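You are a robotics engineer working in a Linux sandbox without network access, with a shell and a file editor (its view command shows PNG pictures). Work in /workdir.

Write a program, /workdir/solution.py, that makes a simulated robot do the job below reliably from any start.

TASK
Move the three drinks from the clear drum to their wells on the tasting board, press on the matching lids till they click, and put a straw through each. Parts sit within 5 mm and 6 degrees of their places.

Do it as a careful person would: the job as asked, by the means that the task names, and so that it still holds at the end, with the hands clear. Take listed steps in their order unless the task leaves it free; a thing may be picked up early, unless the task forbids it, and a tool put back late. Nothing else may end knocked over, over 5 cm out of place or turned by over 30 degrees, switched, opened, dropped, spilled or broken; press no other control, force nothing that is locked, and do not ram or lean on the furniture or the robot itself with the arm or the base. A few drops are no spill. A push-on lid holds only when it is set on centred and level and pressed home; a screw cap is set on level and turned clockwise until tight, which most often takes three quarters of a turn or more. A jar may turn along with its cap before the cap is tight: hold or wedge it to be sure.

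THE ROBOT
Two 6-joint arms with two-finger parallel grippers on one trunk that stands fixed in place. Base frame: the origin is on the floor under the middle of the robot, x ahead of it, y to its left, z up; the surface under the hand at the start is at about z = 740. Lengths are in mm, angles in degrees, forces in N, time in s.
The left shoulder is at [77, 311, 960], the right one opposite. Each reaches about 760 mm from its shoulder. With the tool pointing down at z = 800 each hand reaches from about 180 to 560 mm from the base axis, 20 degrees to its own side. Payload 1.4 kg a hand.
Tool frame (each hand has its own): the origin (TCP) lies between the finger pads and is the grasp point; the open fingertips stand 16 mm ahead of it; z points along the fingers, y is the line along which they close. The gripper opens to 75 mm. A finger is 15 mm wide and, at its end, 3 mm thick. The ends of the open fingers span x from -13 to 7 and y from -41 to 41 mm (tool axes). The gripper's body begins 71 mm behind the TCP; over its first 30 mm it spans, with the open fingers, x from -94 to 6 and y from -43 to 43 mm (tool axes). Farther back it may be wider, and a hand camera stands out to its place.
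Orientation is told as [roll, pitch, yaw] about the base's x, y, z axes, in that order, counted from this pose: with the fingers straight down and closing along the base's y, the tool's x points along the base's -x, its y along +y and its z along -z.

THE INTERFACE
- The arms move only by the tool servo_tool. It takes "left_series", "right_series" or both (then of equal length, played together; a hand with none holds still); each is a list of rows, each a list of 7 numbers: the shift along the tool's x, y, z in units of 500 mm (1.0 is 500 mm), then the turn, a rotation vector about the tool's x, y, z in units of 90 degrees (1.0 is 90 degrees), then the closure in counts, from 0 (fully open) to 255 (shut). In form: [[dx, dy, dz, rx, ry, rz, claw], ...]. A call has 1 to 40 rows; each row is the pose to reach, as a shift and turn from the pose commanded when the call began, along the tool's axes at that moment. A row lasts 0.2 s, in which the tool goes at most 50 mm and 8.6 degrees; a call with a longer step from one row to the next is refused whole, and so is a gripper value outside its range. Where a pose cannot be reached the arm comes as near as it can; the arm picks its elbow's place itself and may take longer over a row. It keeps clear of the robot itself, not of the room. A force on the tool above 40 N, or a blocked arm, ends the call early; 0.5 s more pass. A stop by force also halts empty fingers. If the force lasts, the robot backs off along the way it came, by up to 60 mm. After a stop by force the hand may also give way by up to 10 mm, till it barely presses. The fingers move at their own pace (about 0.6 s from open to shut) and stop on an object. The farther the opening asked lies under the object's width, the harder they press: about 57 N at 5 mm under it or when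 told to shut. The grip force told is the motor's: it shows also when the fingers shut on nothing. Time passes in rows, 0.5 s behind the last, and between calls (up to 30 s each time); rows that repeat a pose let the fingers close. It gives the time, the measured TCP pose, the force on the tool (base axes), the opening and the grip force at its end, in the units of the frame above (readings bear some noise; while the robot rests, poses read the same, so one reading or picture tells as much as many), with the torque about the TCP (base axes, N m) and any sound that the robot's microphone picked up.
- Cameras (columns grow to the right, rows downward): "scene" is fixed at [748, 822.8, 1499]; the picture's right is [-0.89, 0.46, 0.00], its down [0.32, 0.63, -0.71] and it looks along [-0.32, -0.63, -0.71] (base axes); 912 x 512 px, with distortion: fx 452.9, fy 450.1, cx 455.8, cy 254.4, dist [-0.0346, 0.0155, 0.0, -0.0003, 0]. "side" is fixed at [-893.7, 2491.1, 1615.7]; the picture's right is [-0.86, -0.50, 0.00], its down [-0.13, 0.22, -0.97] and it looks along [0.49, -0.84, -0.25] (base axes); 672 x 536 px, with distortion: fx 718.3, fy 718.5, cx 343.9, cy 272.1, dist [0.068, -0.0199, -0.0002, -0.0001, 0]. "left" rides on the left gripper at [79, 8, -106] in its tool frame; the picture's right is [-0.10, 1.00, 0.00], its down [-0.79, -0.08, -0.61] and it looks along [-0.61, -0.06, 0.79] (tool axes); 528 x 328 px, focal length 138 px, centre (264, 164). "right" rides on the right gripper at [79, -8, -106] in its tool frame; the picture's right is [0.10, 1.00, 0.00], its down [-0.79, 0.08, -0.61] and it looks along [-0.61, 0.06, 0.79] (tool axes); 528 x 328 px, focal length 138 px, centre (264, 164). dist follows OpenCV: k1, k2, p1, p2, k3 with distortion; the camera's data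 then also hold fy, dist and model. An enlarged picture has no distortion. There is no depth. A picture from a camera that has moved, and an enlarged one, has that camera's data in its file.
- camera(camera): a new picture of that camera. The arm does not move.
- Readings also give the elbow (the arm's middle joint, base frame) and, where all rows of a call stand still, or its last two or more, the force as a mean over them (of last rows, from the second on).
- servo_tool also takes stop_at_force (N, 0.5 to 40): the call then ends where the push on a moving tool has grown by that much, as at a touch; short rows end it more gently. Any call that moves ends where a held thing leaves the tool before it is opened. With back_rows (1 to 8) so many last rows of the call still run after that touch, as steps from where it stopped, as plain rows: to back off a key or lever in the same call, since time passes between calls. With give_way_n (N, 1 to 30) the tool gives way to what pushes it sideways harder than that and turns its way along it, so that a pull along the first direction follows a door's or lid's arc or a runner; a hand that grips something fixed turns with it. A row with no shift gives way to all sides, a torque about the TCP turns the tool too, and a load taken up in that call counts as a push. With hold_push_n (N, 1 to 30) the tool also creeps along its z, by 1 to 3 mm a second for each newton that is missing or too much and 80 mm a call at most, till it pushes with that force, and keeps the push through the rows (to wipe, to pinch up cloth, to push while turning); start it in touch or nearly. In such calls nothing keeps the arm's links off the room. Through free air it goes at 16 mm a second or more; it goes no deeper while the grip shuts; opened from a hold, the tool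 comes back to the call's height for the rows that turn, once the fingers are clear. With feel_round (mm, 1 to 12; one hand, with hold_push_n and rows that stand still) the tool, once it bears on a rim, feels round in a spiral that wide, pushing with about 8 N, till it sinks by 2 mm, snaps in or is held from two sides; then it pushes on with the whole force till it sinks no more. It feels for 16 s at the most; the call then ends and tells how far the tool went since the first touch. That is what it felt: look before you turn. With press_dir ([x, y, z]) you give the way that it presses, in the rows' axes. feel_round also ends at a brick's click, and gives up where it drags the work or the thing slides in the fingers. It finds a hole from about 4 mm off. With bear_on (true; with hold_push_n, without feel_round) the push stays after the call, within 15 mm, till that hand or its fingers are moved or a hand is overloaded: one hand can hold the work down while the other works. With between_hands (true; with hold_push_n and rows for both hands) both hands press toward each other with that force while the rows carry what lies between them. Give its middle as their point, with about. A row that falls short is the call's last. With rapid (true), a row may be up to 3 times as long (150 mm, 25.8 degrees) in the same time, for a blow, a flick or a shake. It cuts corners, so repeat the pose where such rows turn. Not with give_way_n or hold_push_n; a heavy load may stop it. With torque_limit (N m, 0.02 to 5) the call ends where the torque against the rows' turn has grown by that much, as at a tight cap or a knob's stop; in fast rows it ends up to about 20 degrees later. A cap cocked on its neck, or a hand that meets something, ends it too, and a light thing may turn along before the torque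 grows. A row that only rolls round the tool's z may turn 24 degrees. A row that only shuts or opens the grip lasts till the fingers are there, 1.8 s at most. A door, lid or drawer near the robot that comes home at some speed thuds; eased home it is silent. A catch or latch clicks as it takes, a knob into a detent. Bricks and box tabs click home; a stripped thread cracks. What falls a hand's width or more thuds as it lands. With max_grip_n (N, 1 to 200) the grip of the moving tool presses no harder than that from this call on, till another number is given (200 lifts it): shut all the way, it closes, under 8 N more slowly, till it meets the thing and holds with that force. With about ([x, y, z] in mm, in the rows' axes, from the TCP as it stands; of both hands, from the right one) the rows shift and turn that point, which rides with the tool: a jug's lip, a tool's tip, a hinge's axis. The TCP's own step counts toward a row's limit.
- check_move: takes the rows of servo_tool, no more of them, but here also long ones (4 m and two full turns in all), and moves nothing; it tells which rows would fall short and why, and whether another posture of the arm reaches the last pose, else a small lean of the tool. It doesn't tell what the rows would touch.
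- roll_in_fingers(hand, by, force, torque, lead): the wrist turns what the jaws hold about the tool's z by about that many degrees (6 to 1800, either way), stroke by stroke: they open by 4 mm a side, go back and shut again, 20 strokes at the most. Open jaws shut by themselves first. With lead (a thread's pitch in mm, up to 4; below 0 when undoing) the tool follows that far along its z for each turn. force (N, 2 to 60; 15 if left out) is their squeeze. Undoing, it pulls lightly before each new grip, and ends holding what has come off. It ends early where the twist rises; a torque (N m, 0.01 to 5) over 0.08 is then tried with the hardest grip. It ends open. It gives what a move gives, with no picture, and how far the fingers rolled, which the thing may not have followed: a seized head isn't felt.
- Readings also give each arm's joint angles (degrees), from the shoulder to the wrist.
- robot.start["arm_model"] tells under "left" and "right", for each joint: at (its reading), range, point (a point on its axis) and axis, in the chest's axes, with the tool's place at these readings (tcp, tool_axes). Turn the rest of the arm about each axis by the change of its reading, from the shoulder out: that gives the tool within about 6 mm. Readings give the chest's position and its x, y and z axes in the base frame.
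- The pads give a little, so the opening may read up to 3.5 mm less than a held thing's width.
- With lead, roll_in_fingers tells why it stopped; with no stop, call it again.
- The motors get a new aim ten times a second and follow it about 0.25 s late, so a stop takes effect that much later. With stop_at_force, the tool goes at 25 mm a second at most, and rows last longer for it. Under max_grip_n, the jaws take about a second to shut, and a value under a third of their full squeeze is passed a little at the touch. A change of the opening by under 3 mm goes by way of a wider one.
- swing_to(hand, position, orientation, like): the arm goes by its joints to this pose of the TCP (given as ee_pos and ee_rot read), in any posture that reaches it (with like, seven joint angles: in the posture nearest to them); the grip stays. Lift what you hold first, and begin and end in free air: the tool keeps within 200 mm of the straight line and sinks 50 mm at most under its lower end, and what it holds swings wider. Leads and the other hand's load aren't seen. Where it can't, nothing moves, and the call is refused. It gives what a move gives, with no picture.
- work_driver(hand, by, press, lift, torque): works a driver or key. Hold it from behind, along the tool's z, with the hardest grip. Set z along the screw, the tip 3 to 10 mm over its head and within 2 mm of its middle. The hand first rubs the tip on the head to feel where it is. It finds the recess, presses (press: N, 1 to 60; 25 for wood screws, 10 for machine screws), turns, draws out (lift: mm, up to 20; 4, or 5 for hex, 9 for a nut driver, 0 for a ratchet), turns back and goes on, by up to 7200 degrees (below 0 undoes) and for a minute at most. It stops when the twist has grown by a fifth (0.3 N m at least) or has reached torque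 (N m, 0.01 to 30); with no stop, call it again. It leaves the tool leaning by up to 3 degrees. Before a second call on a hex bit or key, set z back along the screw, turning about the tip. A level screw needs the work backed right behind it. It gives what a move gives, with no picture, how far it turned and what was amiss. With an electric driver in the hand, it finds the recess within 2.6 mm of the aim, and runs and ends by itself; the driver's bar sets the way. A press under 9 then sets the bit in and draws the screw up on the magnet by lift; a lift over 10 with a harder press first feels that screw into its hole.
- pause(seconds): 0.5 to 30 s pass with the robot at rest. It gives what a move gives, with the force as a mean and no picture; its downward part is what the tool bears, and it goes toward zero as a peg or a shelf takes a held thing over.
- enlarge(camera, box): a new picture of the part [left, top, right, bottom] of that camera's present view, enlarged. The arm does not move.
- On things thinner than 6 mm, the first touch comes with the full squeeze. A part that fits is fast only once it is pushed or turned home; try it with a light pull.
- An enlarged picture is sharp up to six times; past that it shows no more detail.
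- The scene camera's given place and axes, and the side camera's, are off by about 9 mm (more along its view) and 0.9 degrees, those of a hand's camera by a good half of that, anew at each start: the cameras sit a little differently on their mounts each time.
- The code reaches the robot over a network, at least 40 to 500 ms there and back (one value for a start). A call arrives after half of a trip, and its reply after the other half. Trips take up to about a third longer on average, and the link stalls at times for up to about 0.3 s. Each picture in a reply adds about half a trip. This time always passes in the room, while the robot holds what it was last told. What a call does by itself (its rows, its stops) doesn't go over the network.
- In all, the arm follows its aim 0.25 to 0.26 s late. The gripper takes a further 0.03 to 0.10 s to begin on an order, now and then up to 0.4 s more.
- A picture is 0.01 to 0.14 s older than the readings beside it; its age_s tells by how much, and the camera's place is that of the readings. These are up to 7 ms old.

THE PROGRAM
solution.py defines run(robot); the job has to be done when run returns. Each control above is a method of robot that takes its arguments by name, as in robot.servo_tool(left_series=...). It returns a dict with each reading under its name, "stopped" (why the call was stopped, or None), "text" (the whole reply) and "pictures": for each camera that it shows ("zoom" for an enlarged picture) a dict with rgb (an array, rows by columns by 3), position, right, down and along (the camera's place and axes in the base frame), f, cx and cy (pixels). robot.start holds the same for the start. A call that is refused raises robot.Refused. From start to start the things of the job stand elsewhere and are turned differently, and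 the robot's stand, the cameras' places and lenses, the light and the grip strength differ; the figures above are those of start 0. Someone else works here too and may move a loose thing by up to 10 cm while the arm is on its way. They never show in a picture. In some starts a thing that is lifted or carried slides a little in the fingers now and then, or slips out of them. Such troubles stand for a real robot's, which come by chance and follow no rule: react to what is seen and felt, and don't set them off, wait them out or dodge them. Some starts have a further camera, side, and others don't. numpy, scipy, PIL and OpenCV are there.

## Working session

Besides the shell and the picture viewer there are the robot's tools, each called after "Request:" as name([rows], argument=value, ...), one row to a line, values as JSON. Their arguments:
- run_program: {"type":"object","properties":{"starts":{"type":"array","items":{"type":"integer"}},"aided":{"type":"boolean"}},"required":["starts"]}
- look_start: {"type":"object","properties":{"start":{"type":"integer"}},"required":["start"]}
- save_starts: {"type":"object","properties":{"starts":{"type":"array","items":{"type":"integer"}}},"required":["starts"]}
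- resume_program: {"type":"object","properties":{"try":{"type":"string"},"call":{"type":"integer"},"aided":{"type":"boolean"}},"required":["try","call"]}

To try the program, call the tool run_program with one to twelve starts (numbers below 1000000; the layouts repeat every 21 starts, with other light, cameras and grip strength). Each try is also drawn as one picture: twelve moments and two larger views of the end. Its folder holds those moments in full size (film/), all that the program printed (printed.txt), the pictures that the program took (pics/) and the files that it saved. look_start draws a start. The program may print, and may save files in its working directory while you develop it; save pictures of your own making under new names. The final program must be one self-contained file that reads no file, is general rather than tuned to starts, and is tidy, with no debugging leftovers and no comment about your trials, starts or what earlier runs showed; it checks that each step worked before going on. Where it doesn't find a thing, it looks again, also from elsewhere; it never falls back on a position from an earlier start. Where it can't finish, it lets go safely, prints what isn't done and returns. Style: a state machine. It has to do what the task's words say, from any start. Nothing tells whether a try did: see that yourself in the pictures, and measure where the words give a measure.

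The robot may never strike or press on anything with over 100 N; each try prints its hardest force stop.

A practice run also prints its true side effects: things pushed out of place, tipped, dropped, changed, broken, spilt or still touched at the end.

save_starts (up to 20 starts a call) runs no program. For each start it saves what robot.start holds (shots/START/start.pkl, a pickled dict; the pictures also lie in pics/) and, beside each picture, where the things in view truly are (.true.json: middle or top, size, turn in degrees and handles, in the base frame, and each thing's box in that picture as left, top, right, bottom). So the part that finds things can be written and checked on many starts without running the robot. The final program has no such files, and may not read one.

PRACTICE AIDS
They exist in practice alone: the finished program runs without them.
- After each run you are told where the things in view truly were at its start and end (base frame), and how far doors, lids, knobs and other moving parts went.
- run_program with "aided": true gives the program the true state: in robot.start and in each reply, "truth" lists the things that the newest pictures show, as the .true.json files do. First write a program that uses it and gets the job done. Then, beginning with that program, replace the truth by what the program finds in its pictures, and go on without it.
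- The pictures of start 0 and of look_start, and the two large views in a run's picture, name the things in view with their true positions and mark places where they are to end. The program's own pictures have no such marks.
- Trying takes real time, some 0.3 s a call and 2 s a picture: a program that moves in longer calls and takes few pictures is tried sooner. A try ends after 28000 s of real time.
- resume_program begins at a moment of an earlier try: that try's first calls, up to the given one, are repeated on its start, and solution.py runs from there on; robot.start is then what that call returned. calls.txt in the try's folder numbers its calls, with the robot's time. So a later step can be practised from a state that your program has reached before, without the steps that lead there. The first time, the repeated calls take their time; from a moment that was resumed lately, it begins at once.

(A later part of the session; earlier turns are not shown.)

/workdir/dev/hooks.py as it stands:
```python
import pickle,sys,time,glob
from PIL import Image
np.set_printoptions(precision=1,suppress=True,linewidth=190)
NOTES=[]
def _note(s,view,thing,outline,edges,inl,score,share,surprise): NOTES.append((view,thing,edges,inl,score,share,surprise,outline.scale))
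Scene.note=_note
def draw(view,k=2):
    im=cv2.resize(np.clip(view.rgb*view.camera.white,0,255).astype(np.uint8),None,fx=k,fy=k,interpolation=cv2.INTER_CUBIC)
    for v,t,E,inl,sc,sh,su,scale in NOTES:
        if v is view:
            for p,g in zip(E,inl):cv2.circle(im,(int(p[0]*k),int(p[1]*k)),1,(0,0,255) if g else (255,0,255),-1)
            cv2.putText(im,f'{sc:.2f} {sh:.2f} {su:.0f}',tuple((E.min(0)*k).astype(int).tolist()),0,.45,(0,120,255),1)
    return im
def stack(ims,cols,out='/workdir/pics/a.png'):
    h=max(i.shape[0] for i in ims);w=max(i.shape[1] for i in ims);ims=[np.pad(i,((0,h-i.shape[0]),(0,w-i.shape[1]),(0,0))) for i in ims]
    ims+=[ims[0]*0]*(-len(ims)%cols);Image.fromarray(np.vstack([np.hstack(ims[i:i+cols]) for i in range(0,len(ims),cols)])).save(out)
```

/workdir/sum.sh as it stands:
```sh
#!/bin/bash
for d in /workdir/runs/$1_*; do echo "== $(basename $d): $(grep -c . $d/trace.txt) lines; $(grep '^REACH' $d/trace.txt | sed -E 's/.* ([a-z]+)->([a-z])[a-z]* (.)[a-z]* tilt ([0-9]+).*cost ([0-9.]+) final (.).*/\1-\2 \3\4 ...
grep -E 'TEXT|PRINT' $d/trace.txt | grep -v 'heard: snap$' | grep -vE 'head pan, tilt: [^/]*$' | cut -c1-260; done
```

Request:
run_program(starts=[4220,6300,6311,6320,6317,6321,6332,6341,6362,6303,6307,6316])

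```text
start 4220: the program ran to its end; ended at 567 s after 426 calls; force stops 0; side effects: none; picture: runs/034_start4220/film.png
truly, at the start (base frame, mm): tasting board middle [476.0, 152.0, 755.0], turned 178.0 degrees; cola taster cup middle [297.0, 285.0, 783.0], turned -14.0 degrees; black steel straw middle [480.0, -85.0, 816.0], turned -90.0 degrees; orange taster cup middle [521.0, 569.0, 784.0], turned 140.0 degrees; black steel straw middle [480.0, -130.0, 816.0], turned -90.0 degrees; lime taster cup middle [380.0, 466.0, 797.0], turned 101.0 degrees; black steel straw middle [480.0, -175.0, 816.0], turned -90.0 degrees; red taster lid middle [398.0, -215.0, 750.0], turned -114.0 degrees; orange taster lid middle [542.0, -87.0, 750.0], turned 170.0 degrees; green taster lid middle [370.0, -13.0, 750.0], turned 17.0 degrees
truly, at the end (base frame, mm): tasting board middle [476.0, 152.0, 755.0], turned 178.0 degrees; cola taster cup middle [559.0, 141.0, 791.0], turned -14.0 degrees; black steel straw middle [558.0, 141.0, 822.0], turned -66.0 degrees; orange taster cup middle [474.0, 144.0, 791.0], turned 120.0 degrees; black steel straw middle [473.0, 145.0, 822.0], turned -65.0 degrees; lime taster cup middle [390.0, 147.0, 791.0], turned 49.0 degrees; black steel straw middle [389.0, 147.0, 822.0], turned -52.0 degrees; red taster lid middle [559.0, 141.0, 839.0], turned -63.0 degrees; orange taster lid middle [474.0, 144.0, 839.0], turned -93.0 degrees; green taster lid middle [390.0, 147.0, 839.0], turned 37.0 degrees
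Done: three drinks in their wells, with lids and straws.

start 6300: the program ran to its end; ended at 848 s after 523 calls; force stops 0; side effects: none; picture: runs/034_start6300/film.png
truly, at the start (base frame, mm): tasting board middle [508.0, 176.0, 755.0], turned -178.0 degrees; cola taster cup middle [309.0, 227.0, 783.0], turned 50.0 degrees; black steel straw middle [480.0, -85.0, 816.0], turned -90.0 degrees; orange taster cup middle [521.0, 579.0, 783.0], turned -58.0 degrees; black steel straw middle [480.0, -130.0, 816.0], turned -90.0 degrees; lime taster cup middle [435.0, 405.0, 797.0], turned 63.0 degrees; black steel straw middle [480.0, -175.0, 816.0], turned -90.0 degrees; red taster lid middle [470.0, -240.0, 750.0], turned -49.0 degrees; orange taster lid middle [414.0, -45.0, 750.0], turned 154.0 degrees; green taster lid middle [363.0, -150.0, 750.0], turned -88.0 degrees
truly, at the end (base frame, mm): tasting board middle [508.0, 176.0, 755.0], turned -178.0 degrees; cola taster cup middle [593.0, 169.0, 791.0], turned 67.0 degrees; black steel straw middle [592.0, 169.0, 822.0], turned -61.0 degrees; orange taster cup middle [508.0, 166.0, 791.0], turned -130.0 degrees; black steel straw middle [507.0, 165.0, 822.0], turned -60.0 degrees; lime taster cup middle [423.0, 165.0, 791.0], turned 24.0 degrees; black steel straw middle [422.0, 165.0, 822.0], turned -54.0 degrees; red taster lid middle [593.0, 169.0, 839.0], turned -45.0 degrees; orange taster lid middle [508.0, 166.0, 839.0], turned 171.0 degrees; green taster lid middle [423.0, 165.0, 839.0], turned -52.0 degrees
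Done: three drinks in their wells, with lids and straws.

start 6311: the program ran to its end; ended at 532 s after 437 calls; force stops 0; side effects: none; picture: runs/034_start6311/film.png
truly, at the start (base frame, mm): tasting board middle [437.0, 60.0, 755.0], turned 172.0 degrees; cola taster cup middle [411.0, 368.0, 797.0], turned -47.0 degrees; black steel straw middle [480.0, -85.0, 816.0], turned -90.0 degrees; orange taster cup middle [517.0, 580.0, 783.0], turned -158.0 degrees; black steel straw middle [480.0, -130.0, 816.0], turned -90.0 degrees; lime taster cup middle [371.0, 232.0, 783.0], turned -60.0 degrees; black steel straw middle [480.0, -175.0, 816.0], turned -90.0 degrees; red taster lid middle [361.0, -241.0, 750.0], turned -15.0 degrees; orange taster lid middle [525.0, -268.0, 750.0], turned -127.0 degrees; green taster lid middle [595.0, -115.0, 750.0], turned -26.0 degrees
truly, at the end (base frame, mm): tasting board middle [437.0, 60.0, 755.0], turned 172.0 degrees; cola taster cup middle [520.0, 39.0, 791.0], turned -52.0 degrees; black steel straw middle [521.0, 39.0, 822.0], turned -77.0 degrees; orange taster cup middle [435.0, 51.0, 791.0], turned 110.0 degrees; black steel straw middle [352.0, 64.0, 822.0], turned -59.0 degrees; lime taster cup middle [352.0, 64.0, 791.0], turned -87.0 degrees; black steel straw middle [434.0, 51.0, 822.0], turned -63.0 degrees; red taster lid middle [520.0, 39.0, 839.0], turned 8.0 degrees; orange taster lid middle [435.0, 51.0, 839.0], turned -87.0 degrees; green taster lid middle [352.0, 64.0, 839.0], turned -18.0 degrees
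Done: three drinks in their wells, with lids and straws.

start 6320: the program ran to its end; ended at 637 s after 491 calls; force stops 0; side effects: none; picture: runs/034_start6320/film.png
truly, at the start (base frame, mm): tasting board middle [476.0, 152.0, 755.0], turned 178.0 degrees; cola taster cup middle [297.0, 285.0, 783.0], turned -14.0 degrees; black steel straw middle [480.0, -85.0, 816.0], turned -90.0 degrees; orange taster cup middle [521.0, 569.0, 784.0], turned 140.0 degrees; black steel straw middle [480.0, -130.0, 816.0], turned -90.0 degrees; lime taster cup middle [380.0, 466.0, 797.0], turned 101.0 degrees; black steel straw middle [480.0, -175.0, 816.0], turned -90.0 degrees; red taster lid middle [398.0, -215.0, 750.0], turned -114.0 degrees; orange taster lid middle [542.0, -87.0, 750.0], turned 170.0 degrees; green taster lid middle [370.0, -13.0, 750.0], turned 17.0 degrees
truly, at the end (base frame, mm): tasting board middle [476.0, 152.0, 755.0], turned 178.0 degrees; cola taster cup middle [559.0, 141.0, 791.0], turned -14.0 degrees; black steel straw middle [560.0, 142.0, 822.0], turned -65.0 degrees; orange taster cup middle [476.0, 143.0, 791.0], turned 120.0 degrees; black steel straw middle [477.0, 144.0, 822.0], turned -65.0 degrees; lime taster cup middle [390.0, 146.0, 791.0], turned 49.0 degrees; black steel straw middle [391.0, 146.0, 822.0], turned -53.0 degrees; red taster lid middle [559.0, 141.0, 839.0], turned -62.0 degrees; orange taster lid middle [476.0, 143.0, 839.0], turned -83.0 degrees; green taster lid middle [390.0, 146.0, 839.0], turned 37.0 degrees
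Done: three drinks in their wells, with lids and straws.

start 6317: the program ran to its end; ended at 675 s after 458 calls; force stops 0; side effects: none; picture: runs/034_start6317/film.png
truly, at the start (base frame, mm): tasting board middle [550.0, -225.0, 755.0], turned -131.0 degrees; cola taster cup middle [557.0, 4.0, 783.0], turned -120.0 degrees; black steel straw middle [385.0, -364.0, 816.0], turned -135.0 degrees; orange taster cup middle [744.0, -44.0, 797.0], turned 135.0 degrees; black steel straw middle [354.0, -396.0, 816.0], turned -135.0 degrees; lime taster cup middle [701.0, 38.0, 797.0], turned -138.0 degrees; black steel straw middle [322.0, -428.0, 816.0], turned -135.0 degrees; red taster lid middle [444.0, -448.0, 750.0], turned -71.0 degrees; orange taster lid middle [452.0, -94.0, 750.0], turned 142.0 degrees; green taster lid middle [226.0, -389.0, 750.0], turned -109.0 degrees
truly, at the end (base frame, mm): tasting board middle [550.0, -225.0, 755.0], turned -131.0 degrees; cola taster cup middle [611.0, -167.0, 791.0], turned -138.0 degrees; black steel straw middle [554.0, -231.0, 822.0], turned -117.0 degrees; orange taster cup middle [555.0, -231.0, 791.0], turned 118.0 degrees; black steel straw middle [610.0, -167.0, 822.0], turned -91.0 degrees; lime taster cup middle [501.0, -295.0, 791.0], turned -131.0 degrees; black steel straw middle [322.0, -428.0, 816.0], turned -135.0 degrees; red taster lid middle [611.0, -167.0, 839.0], turned -75.0 degrees; orange taster lid middle [555.0, -231.0, 839.0], turned 123.0 degrees; green taster lid middle [131.0, -406.0, 750.0], turned -110.0 degrees
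check: the lime cup does not sit as it should
grasp: the lime cup is not where it should be
Not done: the lime drink's lid, the lime drink's straw.

start 6321: the program ran to its end; ended at 659 s after 486 calls; force stops 0; side effects: none; picture: runs/034_start6321/film.png
truly, at the start (base frame, mm): tasting board middle [508.0, 176.0, 755.0], turned -178.0 degrees; cola taster cup middle [309.0, 227.0, 783.0], turned 50.0 degrees; black steel straw middle [480.0, -85.0, 816.0], turned -90.0 degrees; orange taster cup middle [521.0, 579.0, 783.0], turned -58.0 degrees; black steel straw middle [480.0, -130.0, 816.0], turned -90.0 degrees; lime taster cup middle [435.0, 405.0, 797.0], turned 63.0 degrees; black steel straw middle [480.0, -175.0, 816.0], turned -90.0 degrees; red taster lid middle [470.0, -240.0, 750.0], turned -49.0 degrees; orange taster lid middle [414.0, -45.0, 750.0], turned 154.0 degrees; green taster lid middle [363.0, -150.0, 750.0], turned -88.0 degrees
truly, at the end (base frame, mm): tasting board middle [508.0, 176.0, 755.0], turned -178.0 degrees; cola taster cup middle [593.0, 170.0, 791.0], turned 64.0 degrees; black steel straw middle [593.0, 170.0, 822.0], turned -60.0 degrees; orange taster cup middle [507.0, 167.0, 791.0], turned -132.0 degrees; black steel straw middle [508.0, 167.0, 822.0], turned -61.0 degrees; lime taster cup middle [423.0, 164.0, 791.0], turned 26.0 degrees; black steel straw middle [422.0, 164.0, 822.0], turned -54.0 degrees; red taster lid middle [593.0, 170.0, 839.0], turned -35.0 degrees; orange taster lid middle [507.0, 167.0, 839.0], turned 170.0 degrees; green taster lid middle [423.0, 164.0, 839.0], turned -53.0 degrees
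Done: three drinks in their wells, with lids and straws.

start 6332: the program ran to its end; ended at 526 s after 395 calls; force stops 0; side effects: none; picture: runs/034_start6332/film.png
truly, at the start (base frame, mm): tasting board middle [437.0, 60.0, 755.0], turned 172.0 degrees; cola taster cup middle [411.0, 368.0, 797.0], turned -47.0 degrees; black steel straw middle [480.0, -85.0, 816.0], turned -90.0 degrees; orange taster cup middle [517.0, 580.0, 783.0], turned -158.0 degrees; black steel straw middle [480.0, -130.0, 816.0], turned -90.0 degrees; lime taster cup middle [371.0, 232.0, 783.0], turned -60.0 degrees; black steel straw middle [480.0, -175.0, 816.0], turned -90.0 degrees; red taster lid middle [361.0, -241.0, 750.0], turned -15.0 degrees; orange taster lid middle [525.0, -268.0, 750.0], turned -127.0 degrees; green taster lid middle [595.0, -114.0, 750.0], turned -26.0 degrees
truly, at the end (base frame, mm): tasting board middle [437.0, 60.0, 755.0], turned 172.0 degrees; cola taster cup middle [519.0, 39.0, 791.0], turned -50.0 degrees; black steel straw middle [518.0, 40.0, 822.0], turned -77.0 degrees; orange taster cup middle [435.0, 52.0, 791.0], turned 112.0 degrees; black steel straw middle [350.0, 63.0, 822.0], turned -59.0 degrees; lime taster cup middle [351.0, 64.0, 791.0], turned -87.0 degrees; black steel straw middle [434.0, 52.0, 822.0], turned -63.0 degrees; red taster lid middle [519.0, 39.0, 839.0], turned 11.0 degrees; orange taster lid middle [435.0, 52.0, 839.0], turned -86.0 degrees; green taster lid middle [351.0, 64.0, 839.0], turned -19.0 degrees
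Done: three drinks in their wells, with lids and straws.

start 6341: the program ran to its end; ended at 647 s after 512 calls; force stops 0; side effects: none; picture: runs/034_start6341/film.png
truly, at the start (base frame, mm): tasting board middle [476.0, 152.0, 755.0], turned 178.0 degrees; cola taster cup middle [297.0, 285.0, 783.0], turned -14.0 degrees; black steel straw middle [480.0, -85.0, 816.0], turned -90.0 degrees; orange taster cup middle [521.0, 569.0, 784.0], turned 140.0 degrees; black steel straw middle [480.0, -130.0, 816.0], turned -90.0 degrees; lime taster cup middle [380.0, 466.0, 797.0], turned 101.0 degrees; black steel straw middle [480.0, -175.0, 816.0], turned -90.0 degrees; red taster lid middle [398.0, -215.0, 750.0], turned -114.0 degrees; orange taster lid middle [542.0, -87.0, 750.0], turned 170.0 degrees; green taster lid middle [370.0, -13.0, 750.0], turned 17.0 degrees
truly, at the end (base frame, mm): tasting board middle [476.0, 152.0, 755.0], turned 178.0 degrees; cola taster cup middle [560.0, 141.0, 791.0], turned -14.0 degrees; black steel straw middle [560.0, 141.0, 822.0], turned -65.0 degrees; orange taster cup middle [475.0, 145.0, 791.0], turned 120.0 degrees; black steel straw middle [476.0, 145.0, 822.0], turned -65.0 degrees; lime taster cup middle [390.0, 146.0, 791.0], turned 47.0 degrees; black steel straw middle [391.0, 146.0, 822.0], turned -53.0 degrees; red taster lid middle [560.0, 141.0, 839.0], turned -62.0 degrees; orange taster lid middle [475.0, 145.0, 839.0], turned -98.0 degrees; green taster lid middle [390.0, 146.0, 839.0], turned 36.0 degrees
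Done: three drinks in their wells, with lids and straws.

start 6362: the program ran to its end; ended at 695 s after 552 calls; force stops 0; side effects: none; picture: runs/034_start6362/film.png
truly, at the start (base frame, mm): tasting board middle [476.0, 152.0, 755.0], turned 178.0 degrees; cola taster cup middle [297.0, 285.0, 783.0], turned -14.0 degrees; black steel straw middle [480.0, -85.0, 816.0], turned -90.0 degrees; orange taster cup middle [521.0, 569.0, 784.0], turned 140.0 degrees; black steel straw middle [480.0, -130.0, 816.0], turned -90.0 degrees; lime taster cup middle [380.0, 466.0, 797.0], turned 101.0 degrees; black steel straw middle [480.0, -175.0, 816.0], turned -90.0 degrees; red taster lid middle [398.0, -215.0, 750.0], turned -114.0 degrees; orange taster lid middle [542.0, -87.0, 750.0], turned 170.0 degrees; green taster lid middle [370.0, -13.0, 750.0], turned 17.0 degrees
truly, at the end (base frame, mm): tasting board middle [476.0, 152.0, 755.0], turned 178.0 degrees; cola taster cup middle [560.0, 142.0, 791.0], turned -14.0 degrees; black steel straw middle [559.0, 142.0, 822.0], turned -65.0 degrees; orange taster cup middle [477.0, 143.0, 791.0], turned 119.0 degrees; black steel straw middle [477.0, 144.0, 822.0], turned -65.0 degrees; lime taster cup middle [390.0, 147.0, 791.0], turned 48.0 degrees; black steel straw middle [390.0, 147.0, 822.0], turned -52.0 degrees; red taster lid middle [560.0, 142.0, 839.0], turned -63.0 degrees; orange taster lid middle [477.0, 143.0, 839.0], turned -96.0 degrees; green taster lid middle [390.0, 147.0, 839.0], turned 36.0 degrees
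Done: three drinks in their wells, with lids and straws.

start 6303: the program ran to its end; ended at 636 s after 492 calls; force stops 0; side effects: none; picture: runs/034_start6303/film.png
truly, at the start (base frame, mm): tasting board middle [576.0, -283.0, 755.0], turned 42.0 degrees; cola taster cup middle [761.0, 95.0, 797.0], turned 123.0 degrees; black steel straw middle [385.0, -364.0, 816.0], turned -135.0 degrees; orange taster cup middle [537.0, 37.0, 783.0], turned 12.0 degrees; black steel straw middle [354.0, -396.0, 816.0], turned -135.0 degrees; lime taster cup middle [491.0, -47.0, 783.0], turned 126.0 degrees; black steel straw middle [322.0, -428.0, 816.0], turned -135.0 degrees; red taster lid middle [274.0, -379.0, 750.0], turned -108.0 degrees; orange taster lid middle [382.0, -285.0, 750.0], turned 135.0 degrees; green taster lid middle [229.0, -493.0, 750.0], turned -71.0 degrees
truly, at the end (base frame, mm): tasting board middle [575.0, -282.0, 755.0], turned 42.0 degrees; cola taster cup middle [505.0, -333.0, 791.0], turned 95.0 degrees; black steel straw middle [506.0, -332.0, 822.0], turned -128.0 degrees; orange taster cup middle [568.0, -276.0, 791.0], turned -20.0 degrees; black steel straw middle [568.0, -275.0, 822.0], turned -112.0 degrees; lime taster cup middle [632.0, -219.0, 791.0], turned 103.0 degrees; black steel straw middle [633.0, -220.0, 822.0], turned -100.0 degrees; red taster lid middle [505.0, -333.0, 839.0], turned -25.0 degrees; orange taster lid middle [568.0, -276.0, 839.0], turned 173.0 degrees; green taster lid middle [632.0, -219.0, 839.0], turned 27.0 degrees
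Done: three drinks in their wells, with lids and straws.

start 6307: the program ran to its end; ended at 589 s after 405 calls; force stops 0; side effects: none; picture: runs/034_start6307/film.png
truly, at the start (base frame, mm): tasting board middle [419.0, 39.0, 755.0], turned -84.0 degrees; cola taster cup middle [386.0, 410.0, 797.0], turned 88.0 degrees; black steel straw middle [430.0, -135.0, 816.0], turned -90.0 degrees; orange taster cup middle [416.0, 542.0, 783.0], turned -112.0 degrees; black steel straw middle [430.0, -180.0, 816.0], turned -90.0 degrees; lime taster cup middle [317.0, 231.0, 783.0], turned 75.0 degrees; black steel straw middle [430.0, -225.0, 816.0], turned -90.0 degrees; red taster lid middle [326.0, -310.0, 750.0], turned 3.0 degrees; orange taster lid middle [272.0, 41.0, 750.0], turned -8.0 degrees; green taster lid middle [528.0, -170.0, 750.0], turned 153.0 degrees
truly, at the end (base frame, mm): tasting board middle [419.0, 39.0, 755.0], turned -84.0 degrees; cola taster cup middle [419.0, 124.0, 791.0], turned 42.0 degrees; black steel straw middle [419.0, 125.0, 822.0], turned -67.0 degrees; orange taster cup middle [427.0, 41.0, 791.0], turned 112.0 degrees; black steel straw middle [427.0, 42.0, 822.0], turned -65.0 degrees; lime taster cup middle [436.0, -45.0, 791.0], turned 60.0 degrees; black steel straw middle [436.0, -45.0, 822.0], turned -67.0 degrees; red taster lid middle [419.0, 124.0, 839.0], turned 31.0 degrees; orange taster lid middle [427.0, 41.0, 839.0], turned 16.0 degrees; green taster lid middle [436.0, -45.0, 839.0], turned 133.0 degrees
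Done: three drinks in their wells, with lids and straws.

start 6316: the program ran to its end; ended at 688 s after 464 calls; force stops 0; side effects: none; picture: runs/034_start6316/film.png
truly, at the start (base frame, mm): tasting board middle [313.0, 112.0, 755.0], turned -168.0 degrees; cola taster cup middle [358.0, 254.0, 797.0], turned 95.0 degrees; black steel straw middle [380.0, -185.0, 816.0], turned -90.0 degrees; orange taster cup middle [425.0, 372.0, 797.0], turned 74.0 degrees; black steel straw middle [380.0, -230.0, 816.0], turned -90.0 degrees; lime taster cup middle [255.0, 316.0, 797.0], turned 145.0 degrees; black steel straw middle [380.0, -275.0, 816.0], turned -90.0 degrees; red taster lid middle [283.0, -345.0, 750.0], turned -57.0 degrees; orange taster lid middle [391.0, -31.0, 750.0], turned 150.0 degrees; green taster lid middle [245.0, -110.0, 750.0], turned 166.0 degrees; tasting leaflet middle [611.0, 56.0, 873.0], turned -96.0 degrees
truly, at the end (base frame, mm): tasting board middle [313.0, 112.0, 755.0], turned -168.0 degrees; cola taster cup middle [398.0, 121.0, 791.0], turned 142.0 degrees; black steel straw middle [233.0, 85.0, 822.0], turned -43.0 degrees; orange taster cup middle [314.0, 104.0, 791.0], turned 11.0 degrees; black steel straw middle [313.0, 103.0, 822.0], turned -45.0 degrees; lime taster cup middle [232.0, 85.0, 791.0], turned 116.0 degrees; black steel straw middle [399.0, 121.0, 822.0], turned -44.0 degrees; red taster lid middle [398.0, 121.0, 839.0], turned 58.0 degrees; orange taster lid middle [314.0, 104.0, 839.0], turned 169.0 degrees; green taster lid middle [232.0, 85.0, 839.0], turned -177.0 degrees
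Done: three drinks in their wells, with lids and straws.
```

```bash
cd /workdir && ./sum.sh 034 && cat ctx.sh && grep -n -E 'REACH|PRINT|PEAK|SEEN|CHECK' runs/034_start6317/trace.txt | cut -c1-200
```

```text
== 034_start4220: 491 lines; cr l24 0.1|cg l24 0.0|co l30 7.1|lr l42 2.1|lg l24 1.2|lo r18 11.4*|lo l24 1.2|sr l42 0.9|so l48 1.2|sg r42 0.9|
PRINT Done: three drinks in their wells, with lids and straws.
== 034_start6300: 504 lines; cr l30 0.4|cg l24 0.0|co l24 4.2|lo l24 1.3|lg l24 1.2|lr r42 7.2*|lr l30 1.5|sr l42 0.9|so l48 1.2|sg r48 1.3|
PRINT Done: three drinks in their wells, with lids and straws.
== 034_start6303: 506 lines; cg r30 0.5|co r36 0.6|cr l72 6.4*|cr r24 0.5|lg r30 2.6|lo r42 2.7|lr r48 3.9|sg r42 1.1|so r30 0.3|sr r24 0.0|
PRINT Done: three drinks in their wells, with lids and straws.
== 034_start6307: 470 lines; cg l24 0.1|cr l24 0.0|co l12 2.0|lr r30 2.1|lg r24 1.7|lo r24 1.3|lo l24 1.2|sr l42 0.9|sg r24 0.0|so r36 0.6|
PRINT Done: three drinks in their wells, with lids and straws.
== 034_start6311: 473 lines; cr l24 0.6|cg l24 0.0|co l24 5.2|lr r36 1.9|lo r24 1.2|lg r30 1.8|sr l42 0.9|so r36 0.6|sg r24 0.0|
PRINT Done: three drinks in their wells, with lids and straws.
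== 034_start6316: 477 lines; cr l42 2.9|cg l24 0.4|co l42 4.2|lr r24 2.4|lo r24 1.3|lg l24 1.3|sr r36 0.9|so r24 0.3|sg r24 0.0|
PRINT Done: three drinks in their wells, with lids and straws.
== 034_start6317: 544 lines; cr r36 0.6|cg l72 3.9|cg r24 0.0|cg r24 0.5|co r66 21.1|lr r36 2.3|lo r24 1.4|lg r12 2.7|sr r48 1.3|so r36 0.6|
PRINT check: the lime cup does not sit as it should
PRINT grasp: the lime cup is not where it should be
PRINT Not done: the lime drink's lid, the lime drink's straw.
== 034_start6320: 505 lines; cr l24 0.1|cg l24 0.0|co l30 7.5|lr l42 2.1|lg l24 1.3|lo r18 10.7*|lo l24 1.1|sr l42 0.9|so l48 1.2|sg r42 0.9|
PRINT Done: three drinks in their wells, with lids and straws.
== 034_start6321: 522 lines; cr l30 0.4|cg l24 0.0|co l24 5.8|lo l24 1.4|lg l24 1.2|lr r42 6.9*|lr l30 1.4|sr l42 0.9|so l48 1.2|sg r48 1.3|
PRINT Done: three drinks in their wells, with lids and straws.
== 034_start6332: 449 lines; cr l24 0.5|cg l24 0.0|co l24 5.2|lr r30 1.9|lo r24 1.2|lg r30 1.8|sr l42 0.9|so r36 0.6|sg r24 0.0|
PRINT Done: three drinks in their wells, with lids and straws.
== 034_start6341: 519 lines; cr l24 0.2|cg l24 0.0|co l30 7.5|lr l42 2.1|lg l24 1.2|lo r18 11.4*|lo l24 1.4|sr l42 0.9|so l48 1.2|sg r42 0.9|
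PRINT Done: three drinks in their wells, with lids and straws.
== 034_start6362: 517 lines; cr l24 0.1|cg l24 0.0|co l30 7.2|lr l42 2.2|lg l24 1.3|lo r18 10.6*|lo l24 1.0|sr l42 0.9|so l48 1.2|sg r42 1.0|
PRINT Done: three drinks in their wells, with lids and straws.
#!/bin/bash
# ctx.sh RUN k before after : lines round the k-th PRINT
n=$(grep -n '^PRINT' /workdir/runs/$1/trace.txt | sed -n "$2p" | cut -d: -f1); sed -n "$((n-$3)),$((n+${4:-1}))p" /workdir/runs/$1/trace.txt | sed -E "s/(look [a-z]+:).*\\| ([^|]*\\|[^|]*)$/\\1 \\2/" | cut -c1-200
51:REACH call 25 t 56.5 cola cup->red right tilt 36.0 yaws 32 14 cost 0.6 final True
103:CHECK call 78 t 131.9 
107:CHECK cola cup [-1.2 -0.3  0.2] 0.1
109:REACH call 82 t 137.5 lime cup->green left tilt 72.0 yaws -22 -53 cost 3.9 final True
148:CHECK call 111 t 184.5 
152:CHECK lime cup [-0.8 -0.1 -1.6] 5.6
153:PRINT check: the lime cup does not sit as it should
168:REACH call 127 t 209.5 lime cup->green right tilt 24.0 yaws 2 1 cost 0.0 final True
176:PRINT grasp: the lime cup is not where it should be
192:REACH call 147 t 240.8 lime cup->green right tilt 24.0 yaws -37 1 cost 0.5 final True
234:CHECK call 184 t 293.2 
238:CHECK lime cup [ 0.5 -0.1  0.2] 0.6
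240:REACH call 204 t 298.1 orange cup->orange right tilt 66.0 yaws 21 9 cost 21.1 final True
286:CHECK call 246 t 367.7 
290:CHECK orange cup [-1.2 -0.9  0.2] 0.1
292:REACH call 250 t 372.8 red lid->red right tilt 36.0 yaws 18 14 cost 2.3 final True
356:CHECK call 321 t 473.5 
360:CHECK red lid [-0.4  0.4 -0.8] 0.3
362:REACH call 325 t 479.2 orange lid->orange right tilt 24.0 yaws 28 9 cost 1.4 final True
403:CHECK call 358 t 528.1 
407:CHECK orange lid [-0.3  0.2 -1. ] 0.3
409:REACH call 362 t 533.2 green lid->green right tilt 12.0 yaws -80 1 cost 2.7 final True
419:REACH call 371 t 549.6 straw->red right tilt 48.0 yaws -30 14 cost 1.3 final True
472:CHECK call 407 t 604.0 
476:CHECK straw [-1.2  0.1  0.1] 0.4
478:REACH call 412 t 609.5 straw->orange right tilt 36.0 yaws -10 9 cost 0.6 final True
534:CHECK call 452 t 665.2 
538:CHECK straw [-1.4 -0.3 -0. ] 0.4
544:PRINT Not done: the lime drink's lid, the lime drink's straw.
```

View /workdir/runs/034_start6317/film.png

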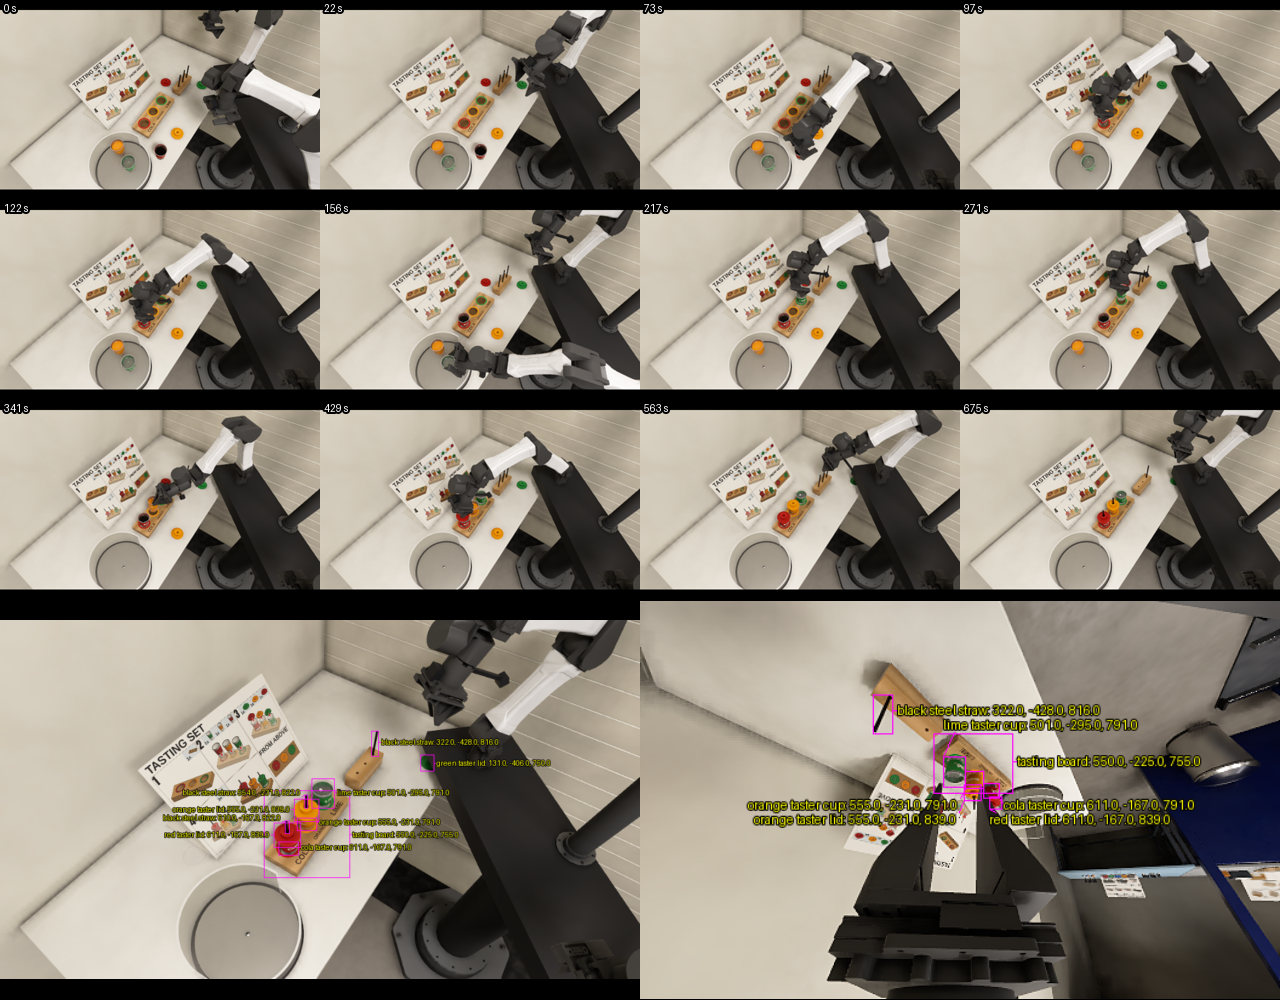

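```bash
cd /workdir && sed -n '130,192p;409,419p' runs/034_start6317/trace.txt | sed -E "s/(look [a-z]+:).*\\| ([^|]*\\|[^|]*)$/\\1 \\2/" | cut -c1-190; cat dev/pl1.py; ls dev | tr '\n' ' '
```

```text
  99 look scene: board True 0.88 0.91 1 n249  | lime cup True 0.58 0.65 5 n31  
  100 poise False part-target [ 1.9 -2.3 32.9] lean 1.1 w 55.2
  101 look left: board True 0.62 0.92 25 n165  | lime cup True 0.99 0.95 1 n113  
   SLID? 102 lime cup 0.56 -> 0.62
  102 look scene: board True 0.87 0.92 0 n243  | lime cup True 0.54 0.56 3 n32  
  102 poise True part-target [ 0.9 -1.  30.7] lean 0.8 w 55.2
  103 lower  part-target [-1.5  4.  13.1] lean 0.7 w 55.2
  104 look left: board True 0.45 0.74 49 n204  | lime cup True 0.99 0.96 1 n113  
  105 look scene: board True 0.86 0.90 0 n238  | lime cup True 0.52 0.52 1 n31  
SINK call 105 t 173.9 
  106 glide  part-target [ 0.4 -1.1  6.7] lean 0.4 w 55.2
  107 look left: board True 0.37 0.60 2 n208  | lime cup True 0.99 0.91 0 n113  
  107 poise True part-target [ 0.9 -0.8  6.9] lean 0.3 w 55.2
  108 lower  part-target [-0.8  0.   0.4] lean 0.1 w 55.2
  109 look left: board True 0.31 0.50 7 n210  | lime cup True 0.97 0.96 1 n113  
LET_GO call 109 t 179.6 
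  110 grip 75.0 grip-part [-0.2  0.2  1. ] w 75.0
  111 glide  grip-part [ 0.7 -0.5 51.3] w 75.0
CHECK call 111 t 184.5 
  112 look left: board True 0.80 0.97 2 n63  | lime cup True 0.66 0.67 25 n114  
  113 travel left [ 238.6  289.  1052. ] grip-part [-256.6  584.9  214.9] w 75.0
  114 look scene: board True 0.88 0.92 1 n268  | lime cup True 0.55 0.62 23 n113  
CHECK lime cup [-0.8 -0.1 -1.6] 5.6
PRINT check: the lime cup does not sit as it should
   trouble pics 115 116
RECOVER call 116 t 191.7 
  117 grip 75.0 grip-part [-254.3  582.5  214. ] w 75.0
SURVEY call 117 t 194.4 
  121 travel left [ 370.4  130.  1056.7]  w 75.0
  123 travel left [ 240.1  290.3 1051.3]  w 75.0
  124 travel right [ 369.9 -130.4 1059.1]  w 74.7
  126 travel right [ 239.7 -290.6 1049.5]  w 74.7
  126 look scene:  (6 ok)
  126 look left:  (3 ok)
  126 look right:  (5 ok)
  126 look left:  (4 ok)
  126 look right: orange cup False (2 ok)
CHOOSE call 126 t 209.5 
REACH call 127 t 209.5 lime cup->green right tilt 24.0 yaws 2 1 cost 0.0 final True
  128 reset_aim  grip-part [-259.1    2.6  224.3] w 74.7
  129 travel right [ 498.5 -292.9  869.1] grip-part [-0.   0.2 43.8] w 74.7
  131 look right: orange cup False 0.20 0.47 3 n49 (3 ok)
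  131 look scene:  (5 ok)
GRASP call 131 t 217.1 
  132 look right: board True 0.81 0.89 2 n132  | lime cup False 0.45 0.43 45 n108  
  133 look scene: board True 0.86 0.86 1 n138  | lime cup False 0.52 0.32 2 n82  
PRINT grasp: the lime cup is not where it should be
   trouble pics 134 135
RECOVER call 135 t 217.1 
  136 grip 75.0 grip-part [ 0.6  1.1 43.9] w 74.7
  137 travel right [ 239.8 -290.2 1051.9] grip-part [-258.6    3.   226.5] w 74.7
SURVEY call 137 t 225.8 
  141 travel left [ 370.   130.3 1057.7]  w 75.0
  143 travel left [ 240.2  289.9 1051.2]  w 75.0
  144 travel right [ 370.2 -130.3 1057.9]  w 74.7
  146 travel right [ 239.9 -289.8 1049.8]  w 74.7
  146 look scene:  (6 ok)
  146 look left:  (3 ok)
  146 look right:  (5 ok)
  146 look left:  (4 ok)
  146 look right: orange cup False (2 ok)
CHOOSE call 146 t 240.8 
REACH call 147 t 240.8 lime cup->green right tilt 24.0 yaws -37 1 cost 0.5 final True
REACH call 362 t 533.2 green lid->green right tilt 12.0 yaws -80 1 cost 2.7 final True
  363 reset_aim  grip-part [ 16.6 100.8 285.8] w 50.5
  364 travel right [ 225.  -389.2  794.4] grip-part [-0.4  0.  29.5] w 50.5
  366 look right: green lid False (1 ok)
  366 look scene: green lid False (2 ok)
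  367 look left:  (1 ok)
   peak green lid [ 161.2 -397.6  740. ] 0 0.4
     seen [False, True, None]
CHOOSE call 367 t 541.8 
  368 travel right [ 239.2 -290.  1048.5]  w 50.5
REACH call 371 t 549.6 straw->red right tilt 48.0 yaws -30 14 cost 1.3 final True
import glob
exec(''.join(open(f).read() for f in sorted(glob.glob('/workdir/src/p[1-5]*.py')))+open('/workdir/dev/hooks.py').read())
sys.path.insert(0,'/workdir/dev');import u,os
Scene.note_peak=Scene.note_seen=lambda *a:None
Arm.reached=lambda s,t:len(t)
def scene_of(s):
    st=pickle.load(open(f'/workdir/shots/{s}/start.pkl','rb'))
    class R: start=st
    T=u.truth(s);Z=np.zeros(6);P=lambda t:pose([*t['centre'][:2],t['foot_top_z'][0]],[0,0,t['yaw']])
    sw=sorted([t for t in T if 'straw' in t['name']],key=lambda t:-t['centre'][1]);f=f'/workdir/dev/leaf{s}.npy'
    if not os.path.exists(f):
        S=Scene(R);V=[S.view(c,picture=st['pictures'][c.name]) for c in (S.overhead,*S.cameras.values())]
        for t in S.things[:6]:S.discover(t,V)
        np.save(f,inverse(S.where(S.block))@S.where(S.leaflet))
    S=Scene(R);B=shifted(P(sw[1]),-6*UP);S.put(S.block,B,Z);S.put(S.leaflet,B@np.load(f),Z);S.put(S.drum,B@pose((-572,-32,0),(0,0,90)),Z)
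    for t,w in zip(S.straws,sw):S.put(t,P(w),Z)
    for t in T:
        for x in S.things:
            if x.parts and x.name==t['name'].replace('taster ','').replace('tasting ',''):S.put(x,P(t),Z)
    for a in S.arms:
        a.joints=joints_for(a.side,rest_pose(a));a.links=link_poses(a.side,a.joints)
    return S
def play(S):
    P=Planner(S);out=[];W={c:carry(S.where(S.board),WELLS[c]) for c in COLOURS};free=list(S.straws)
    for kind,h in(('cup',0),('lid',LID_SEAT),('straw',STRAW_SEAT)):
        todo=sorted(COLOURS,key=lambda c:-np.linalg.norm(W[c][:2]))
        while todo:
            M=[]
            for G in([GRIPS[kind]],PINCHES if kind=='cup' else []):
              if any(x[0]<=PINCH for x in M):break
              for c in todo:
                for t in(free if kind=='straw' else [(S.cups if kind=='cup' else S.lids)[c]]):
                  for g in G:
                    m=P.plan(t,g,W[c]+UP*h)
                    if m:M.append((m.cost,c,m))
                if M and min(x[0] for x in M)<EASY:break
            if not M or len(out)>25: out.append(f'NO {kind} {todo}');return out
            _,c,m=min(M,key=lambda x:x[0]);src=S.where(m.thing)[:3,3]
            S.put(m.thing,pose(m.target),np.zeros(6))
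            r2=P.route(m.arm,grip_pose(m.thing,m.grip,m.target,m.place_yaw,m.tilt,HOVER[kind]),rest_pose(m.arm),m.grip.opening,need=2)
            out.append(f"{kind[0]}{c[0]}{'' if m.final else '*'}{'P'*(m.grip in PINCHES)} {m.arm.name[0].upper()}{m.tilt:.0f} {m.cost:.1f}"+'?'*(r2 is None))
            if m.final:
                todo.remove(c)
                if kind=='straw':free.remove(m.thing)
    return out
if __name__=='__main__':
  for s in map(int,sys.argv[1:]):
    t0=time.time();print(s,' | '.join(play(scene_of(s))),round(time.time()-t0),flush=True)
a1.py a10.py a2.py a3.py a4.py a5.py a6.py a7.py a8.py a9.py b1.py b2.py b3.py c1.py cal.pkl cal_008_start11.pkl cal_008_start30.pkl cal_008_start39.pkl col.py core0.py d1.py d2.py d3.py d4.py d5.py d6.py e1.py e2.py e3.py e4.py e5.py e6.py ed.py ef.py f1.py f2.py f3.py f4.py f5.py f6.py f7.py g1.py geo.py geo2.py h1.py h2.py h3.py h4.py h5.py h6.py h7.py hooks.py jt.py k1.py kin.py kin0.py l17.py l17b.py l17c.py lay.py leaf0.npy leaf1.npy leaf10.npy leaf11.npy leaf12.npy leaf13.npy leaf14.npy leaf15.npy leaf16.npy leaf17.npy leaf18.npy leaf19.npy leaf2.npy leaf20.npy leaf3.npy leaf4.npy leaf5.npy leaf6.npy leaf7.npy leaf8.npy leaf9.npy ok.py pic.py pl1.py pl2.py rl.py rp.py s1.py s2.py src_v1 src_v2 src_v3 st.py t1.py t2.py trace.py u.py w1.py x1.py x2.py x3.py x4.py x5.py x6.py 
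```

```bash
cd /workdir && sed -n '105,118p' runs/034_start6317/calls.txt | cut -c1-100; ls runs/034_start6317/pics | sed -n '30,70p' | tr '\n' ' '; cat dev/pic.py
```

```text
105 174.7 s enlarge
106 177.2 s servo_tool
107 177.4 s enlarge
108 179.6 s servo_tool
109 179.8 s enlarge
110 181.6 s servo_tool
111 184.5 s servo_tool
112 184.7 s enlarge
113 191.7 s servo_tool
114 191.9 s enlarge
115 192.3 s enlarge
116 192.7 s enlarge
117 194.4 s servo_tool
118 194.6 s enlarge
022_zoom.png 023_zoom.json 023_zoom.png 025_zoom.json 025_zoom.png 029_zoom.json 029_zoom.png 036_zoom.json 036_zoom.png 037_zoom.json 037_zoom.png 038_zoom.json 038_zoom.png 039_zoom.json 039_zoom.png 041_zoom.json 041_zoom.png 044_zoom.json 044_zoom.png 047_zoom.json 047_zoom.png 051_zoom.json 051_zoom.png 054_zoom.json 054_zoom.png 055_zoom.json 055_zoom.png 056_zoom.json 056_zoom.png 057_zoom.json 057_zoom.png 058_zoom.json 058_zoom.png 067_zoom.json 067_zoom.png 068_zoom.json 068_zoom.png 078_zoom.json 078_zoom.png 079_zoom.json 079_zoom.png """pic.py RUN:call,call RUN:call ... : raw pictures of calls"""
import os,sys,pickle,cv2,numpy as np
from PIL import Image
ims=[];W=680;G=1
for a in sys.argv[1:]:
    if a[0]=='w':W=int(a[1:]);continue
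    if a[0]=='g':G=float(a[1:]);continue
    r,c=a.split(':');st,REC=pickle.load(open(f'/workdir/runs/{r}/rec.pkl','rb'))
    F=pickle.load(open(f'/workdir/runs/{r}/fits.pkl','rb')) if os.path.exists(f'/workdir/runs/{r}/fits.pkl') else {}
    for n in c.split(','):
        im=cv2.imdecode(REC[int(n)-1][2]['pictures']['zoom']['rgb'],1);im=(255*(im/255)**G).astype(np.uint8);k=W/im.shape[1];im=cv2.resize(im,None,fx=W/im.shape[1],fy=W/im.shape[1],interpolation=cv2.INTER_CUBIC);cv2.putText(im,r[4:]+':'+n,(5,20),0,.6,(255,255,0),2);ims.append(im)
        for nm,E,inl,sc,sh,su,sp in F.get(int(n),[]):
            for p,q,g in zip(E,sp if len(sp)==len(E) else E,inl):cv2.circle(im,tuple(((p if g else q)*k).astype(int).tolist()),1,(0,0,255) if g else (255,0,255),-1)
            cv2.putText(im,f'{sc:.2f} {sh:.2f} {su:.0f}',tuple((E.min(0)*k).astype(int).tolist()),0,.45,(0,120,255),1)
cols=min(len(ims),1400//W);h=max(i.shape[0] for i in ims);ims=[np.pad(i,((0,h-i.shape[0]),(0,W-i.shape[1]),(0,0))) for i in ims];ims+=[ims[0]*0]*(-len(ims)%cols)
Image.fromarray(np.vstack([np.hstack(ims[i:i+cols]) for i in range(0,len(ims),cols)])).save('/workdir/pics/a.png')
```

```bash
cd /workdir && python3 dev/pic.py 034_start6317:112,114,132,133,365,366
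```

```text
(no output)
```

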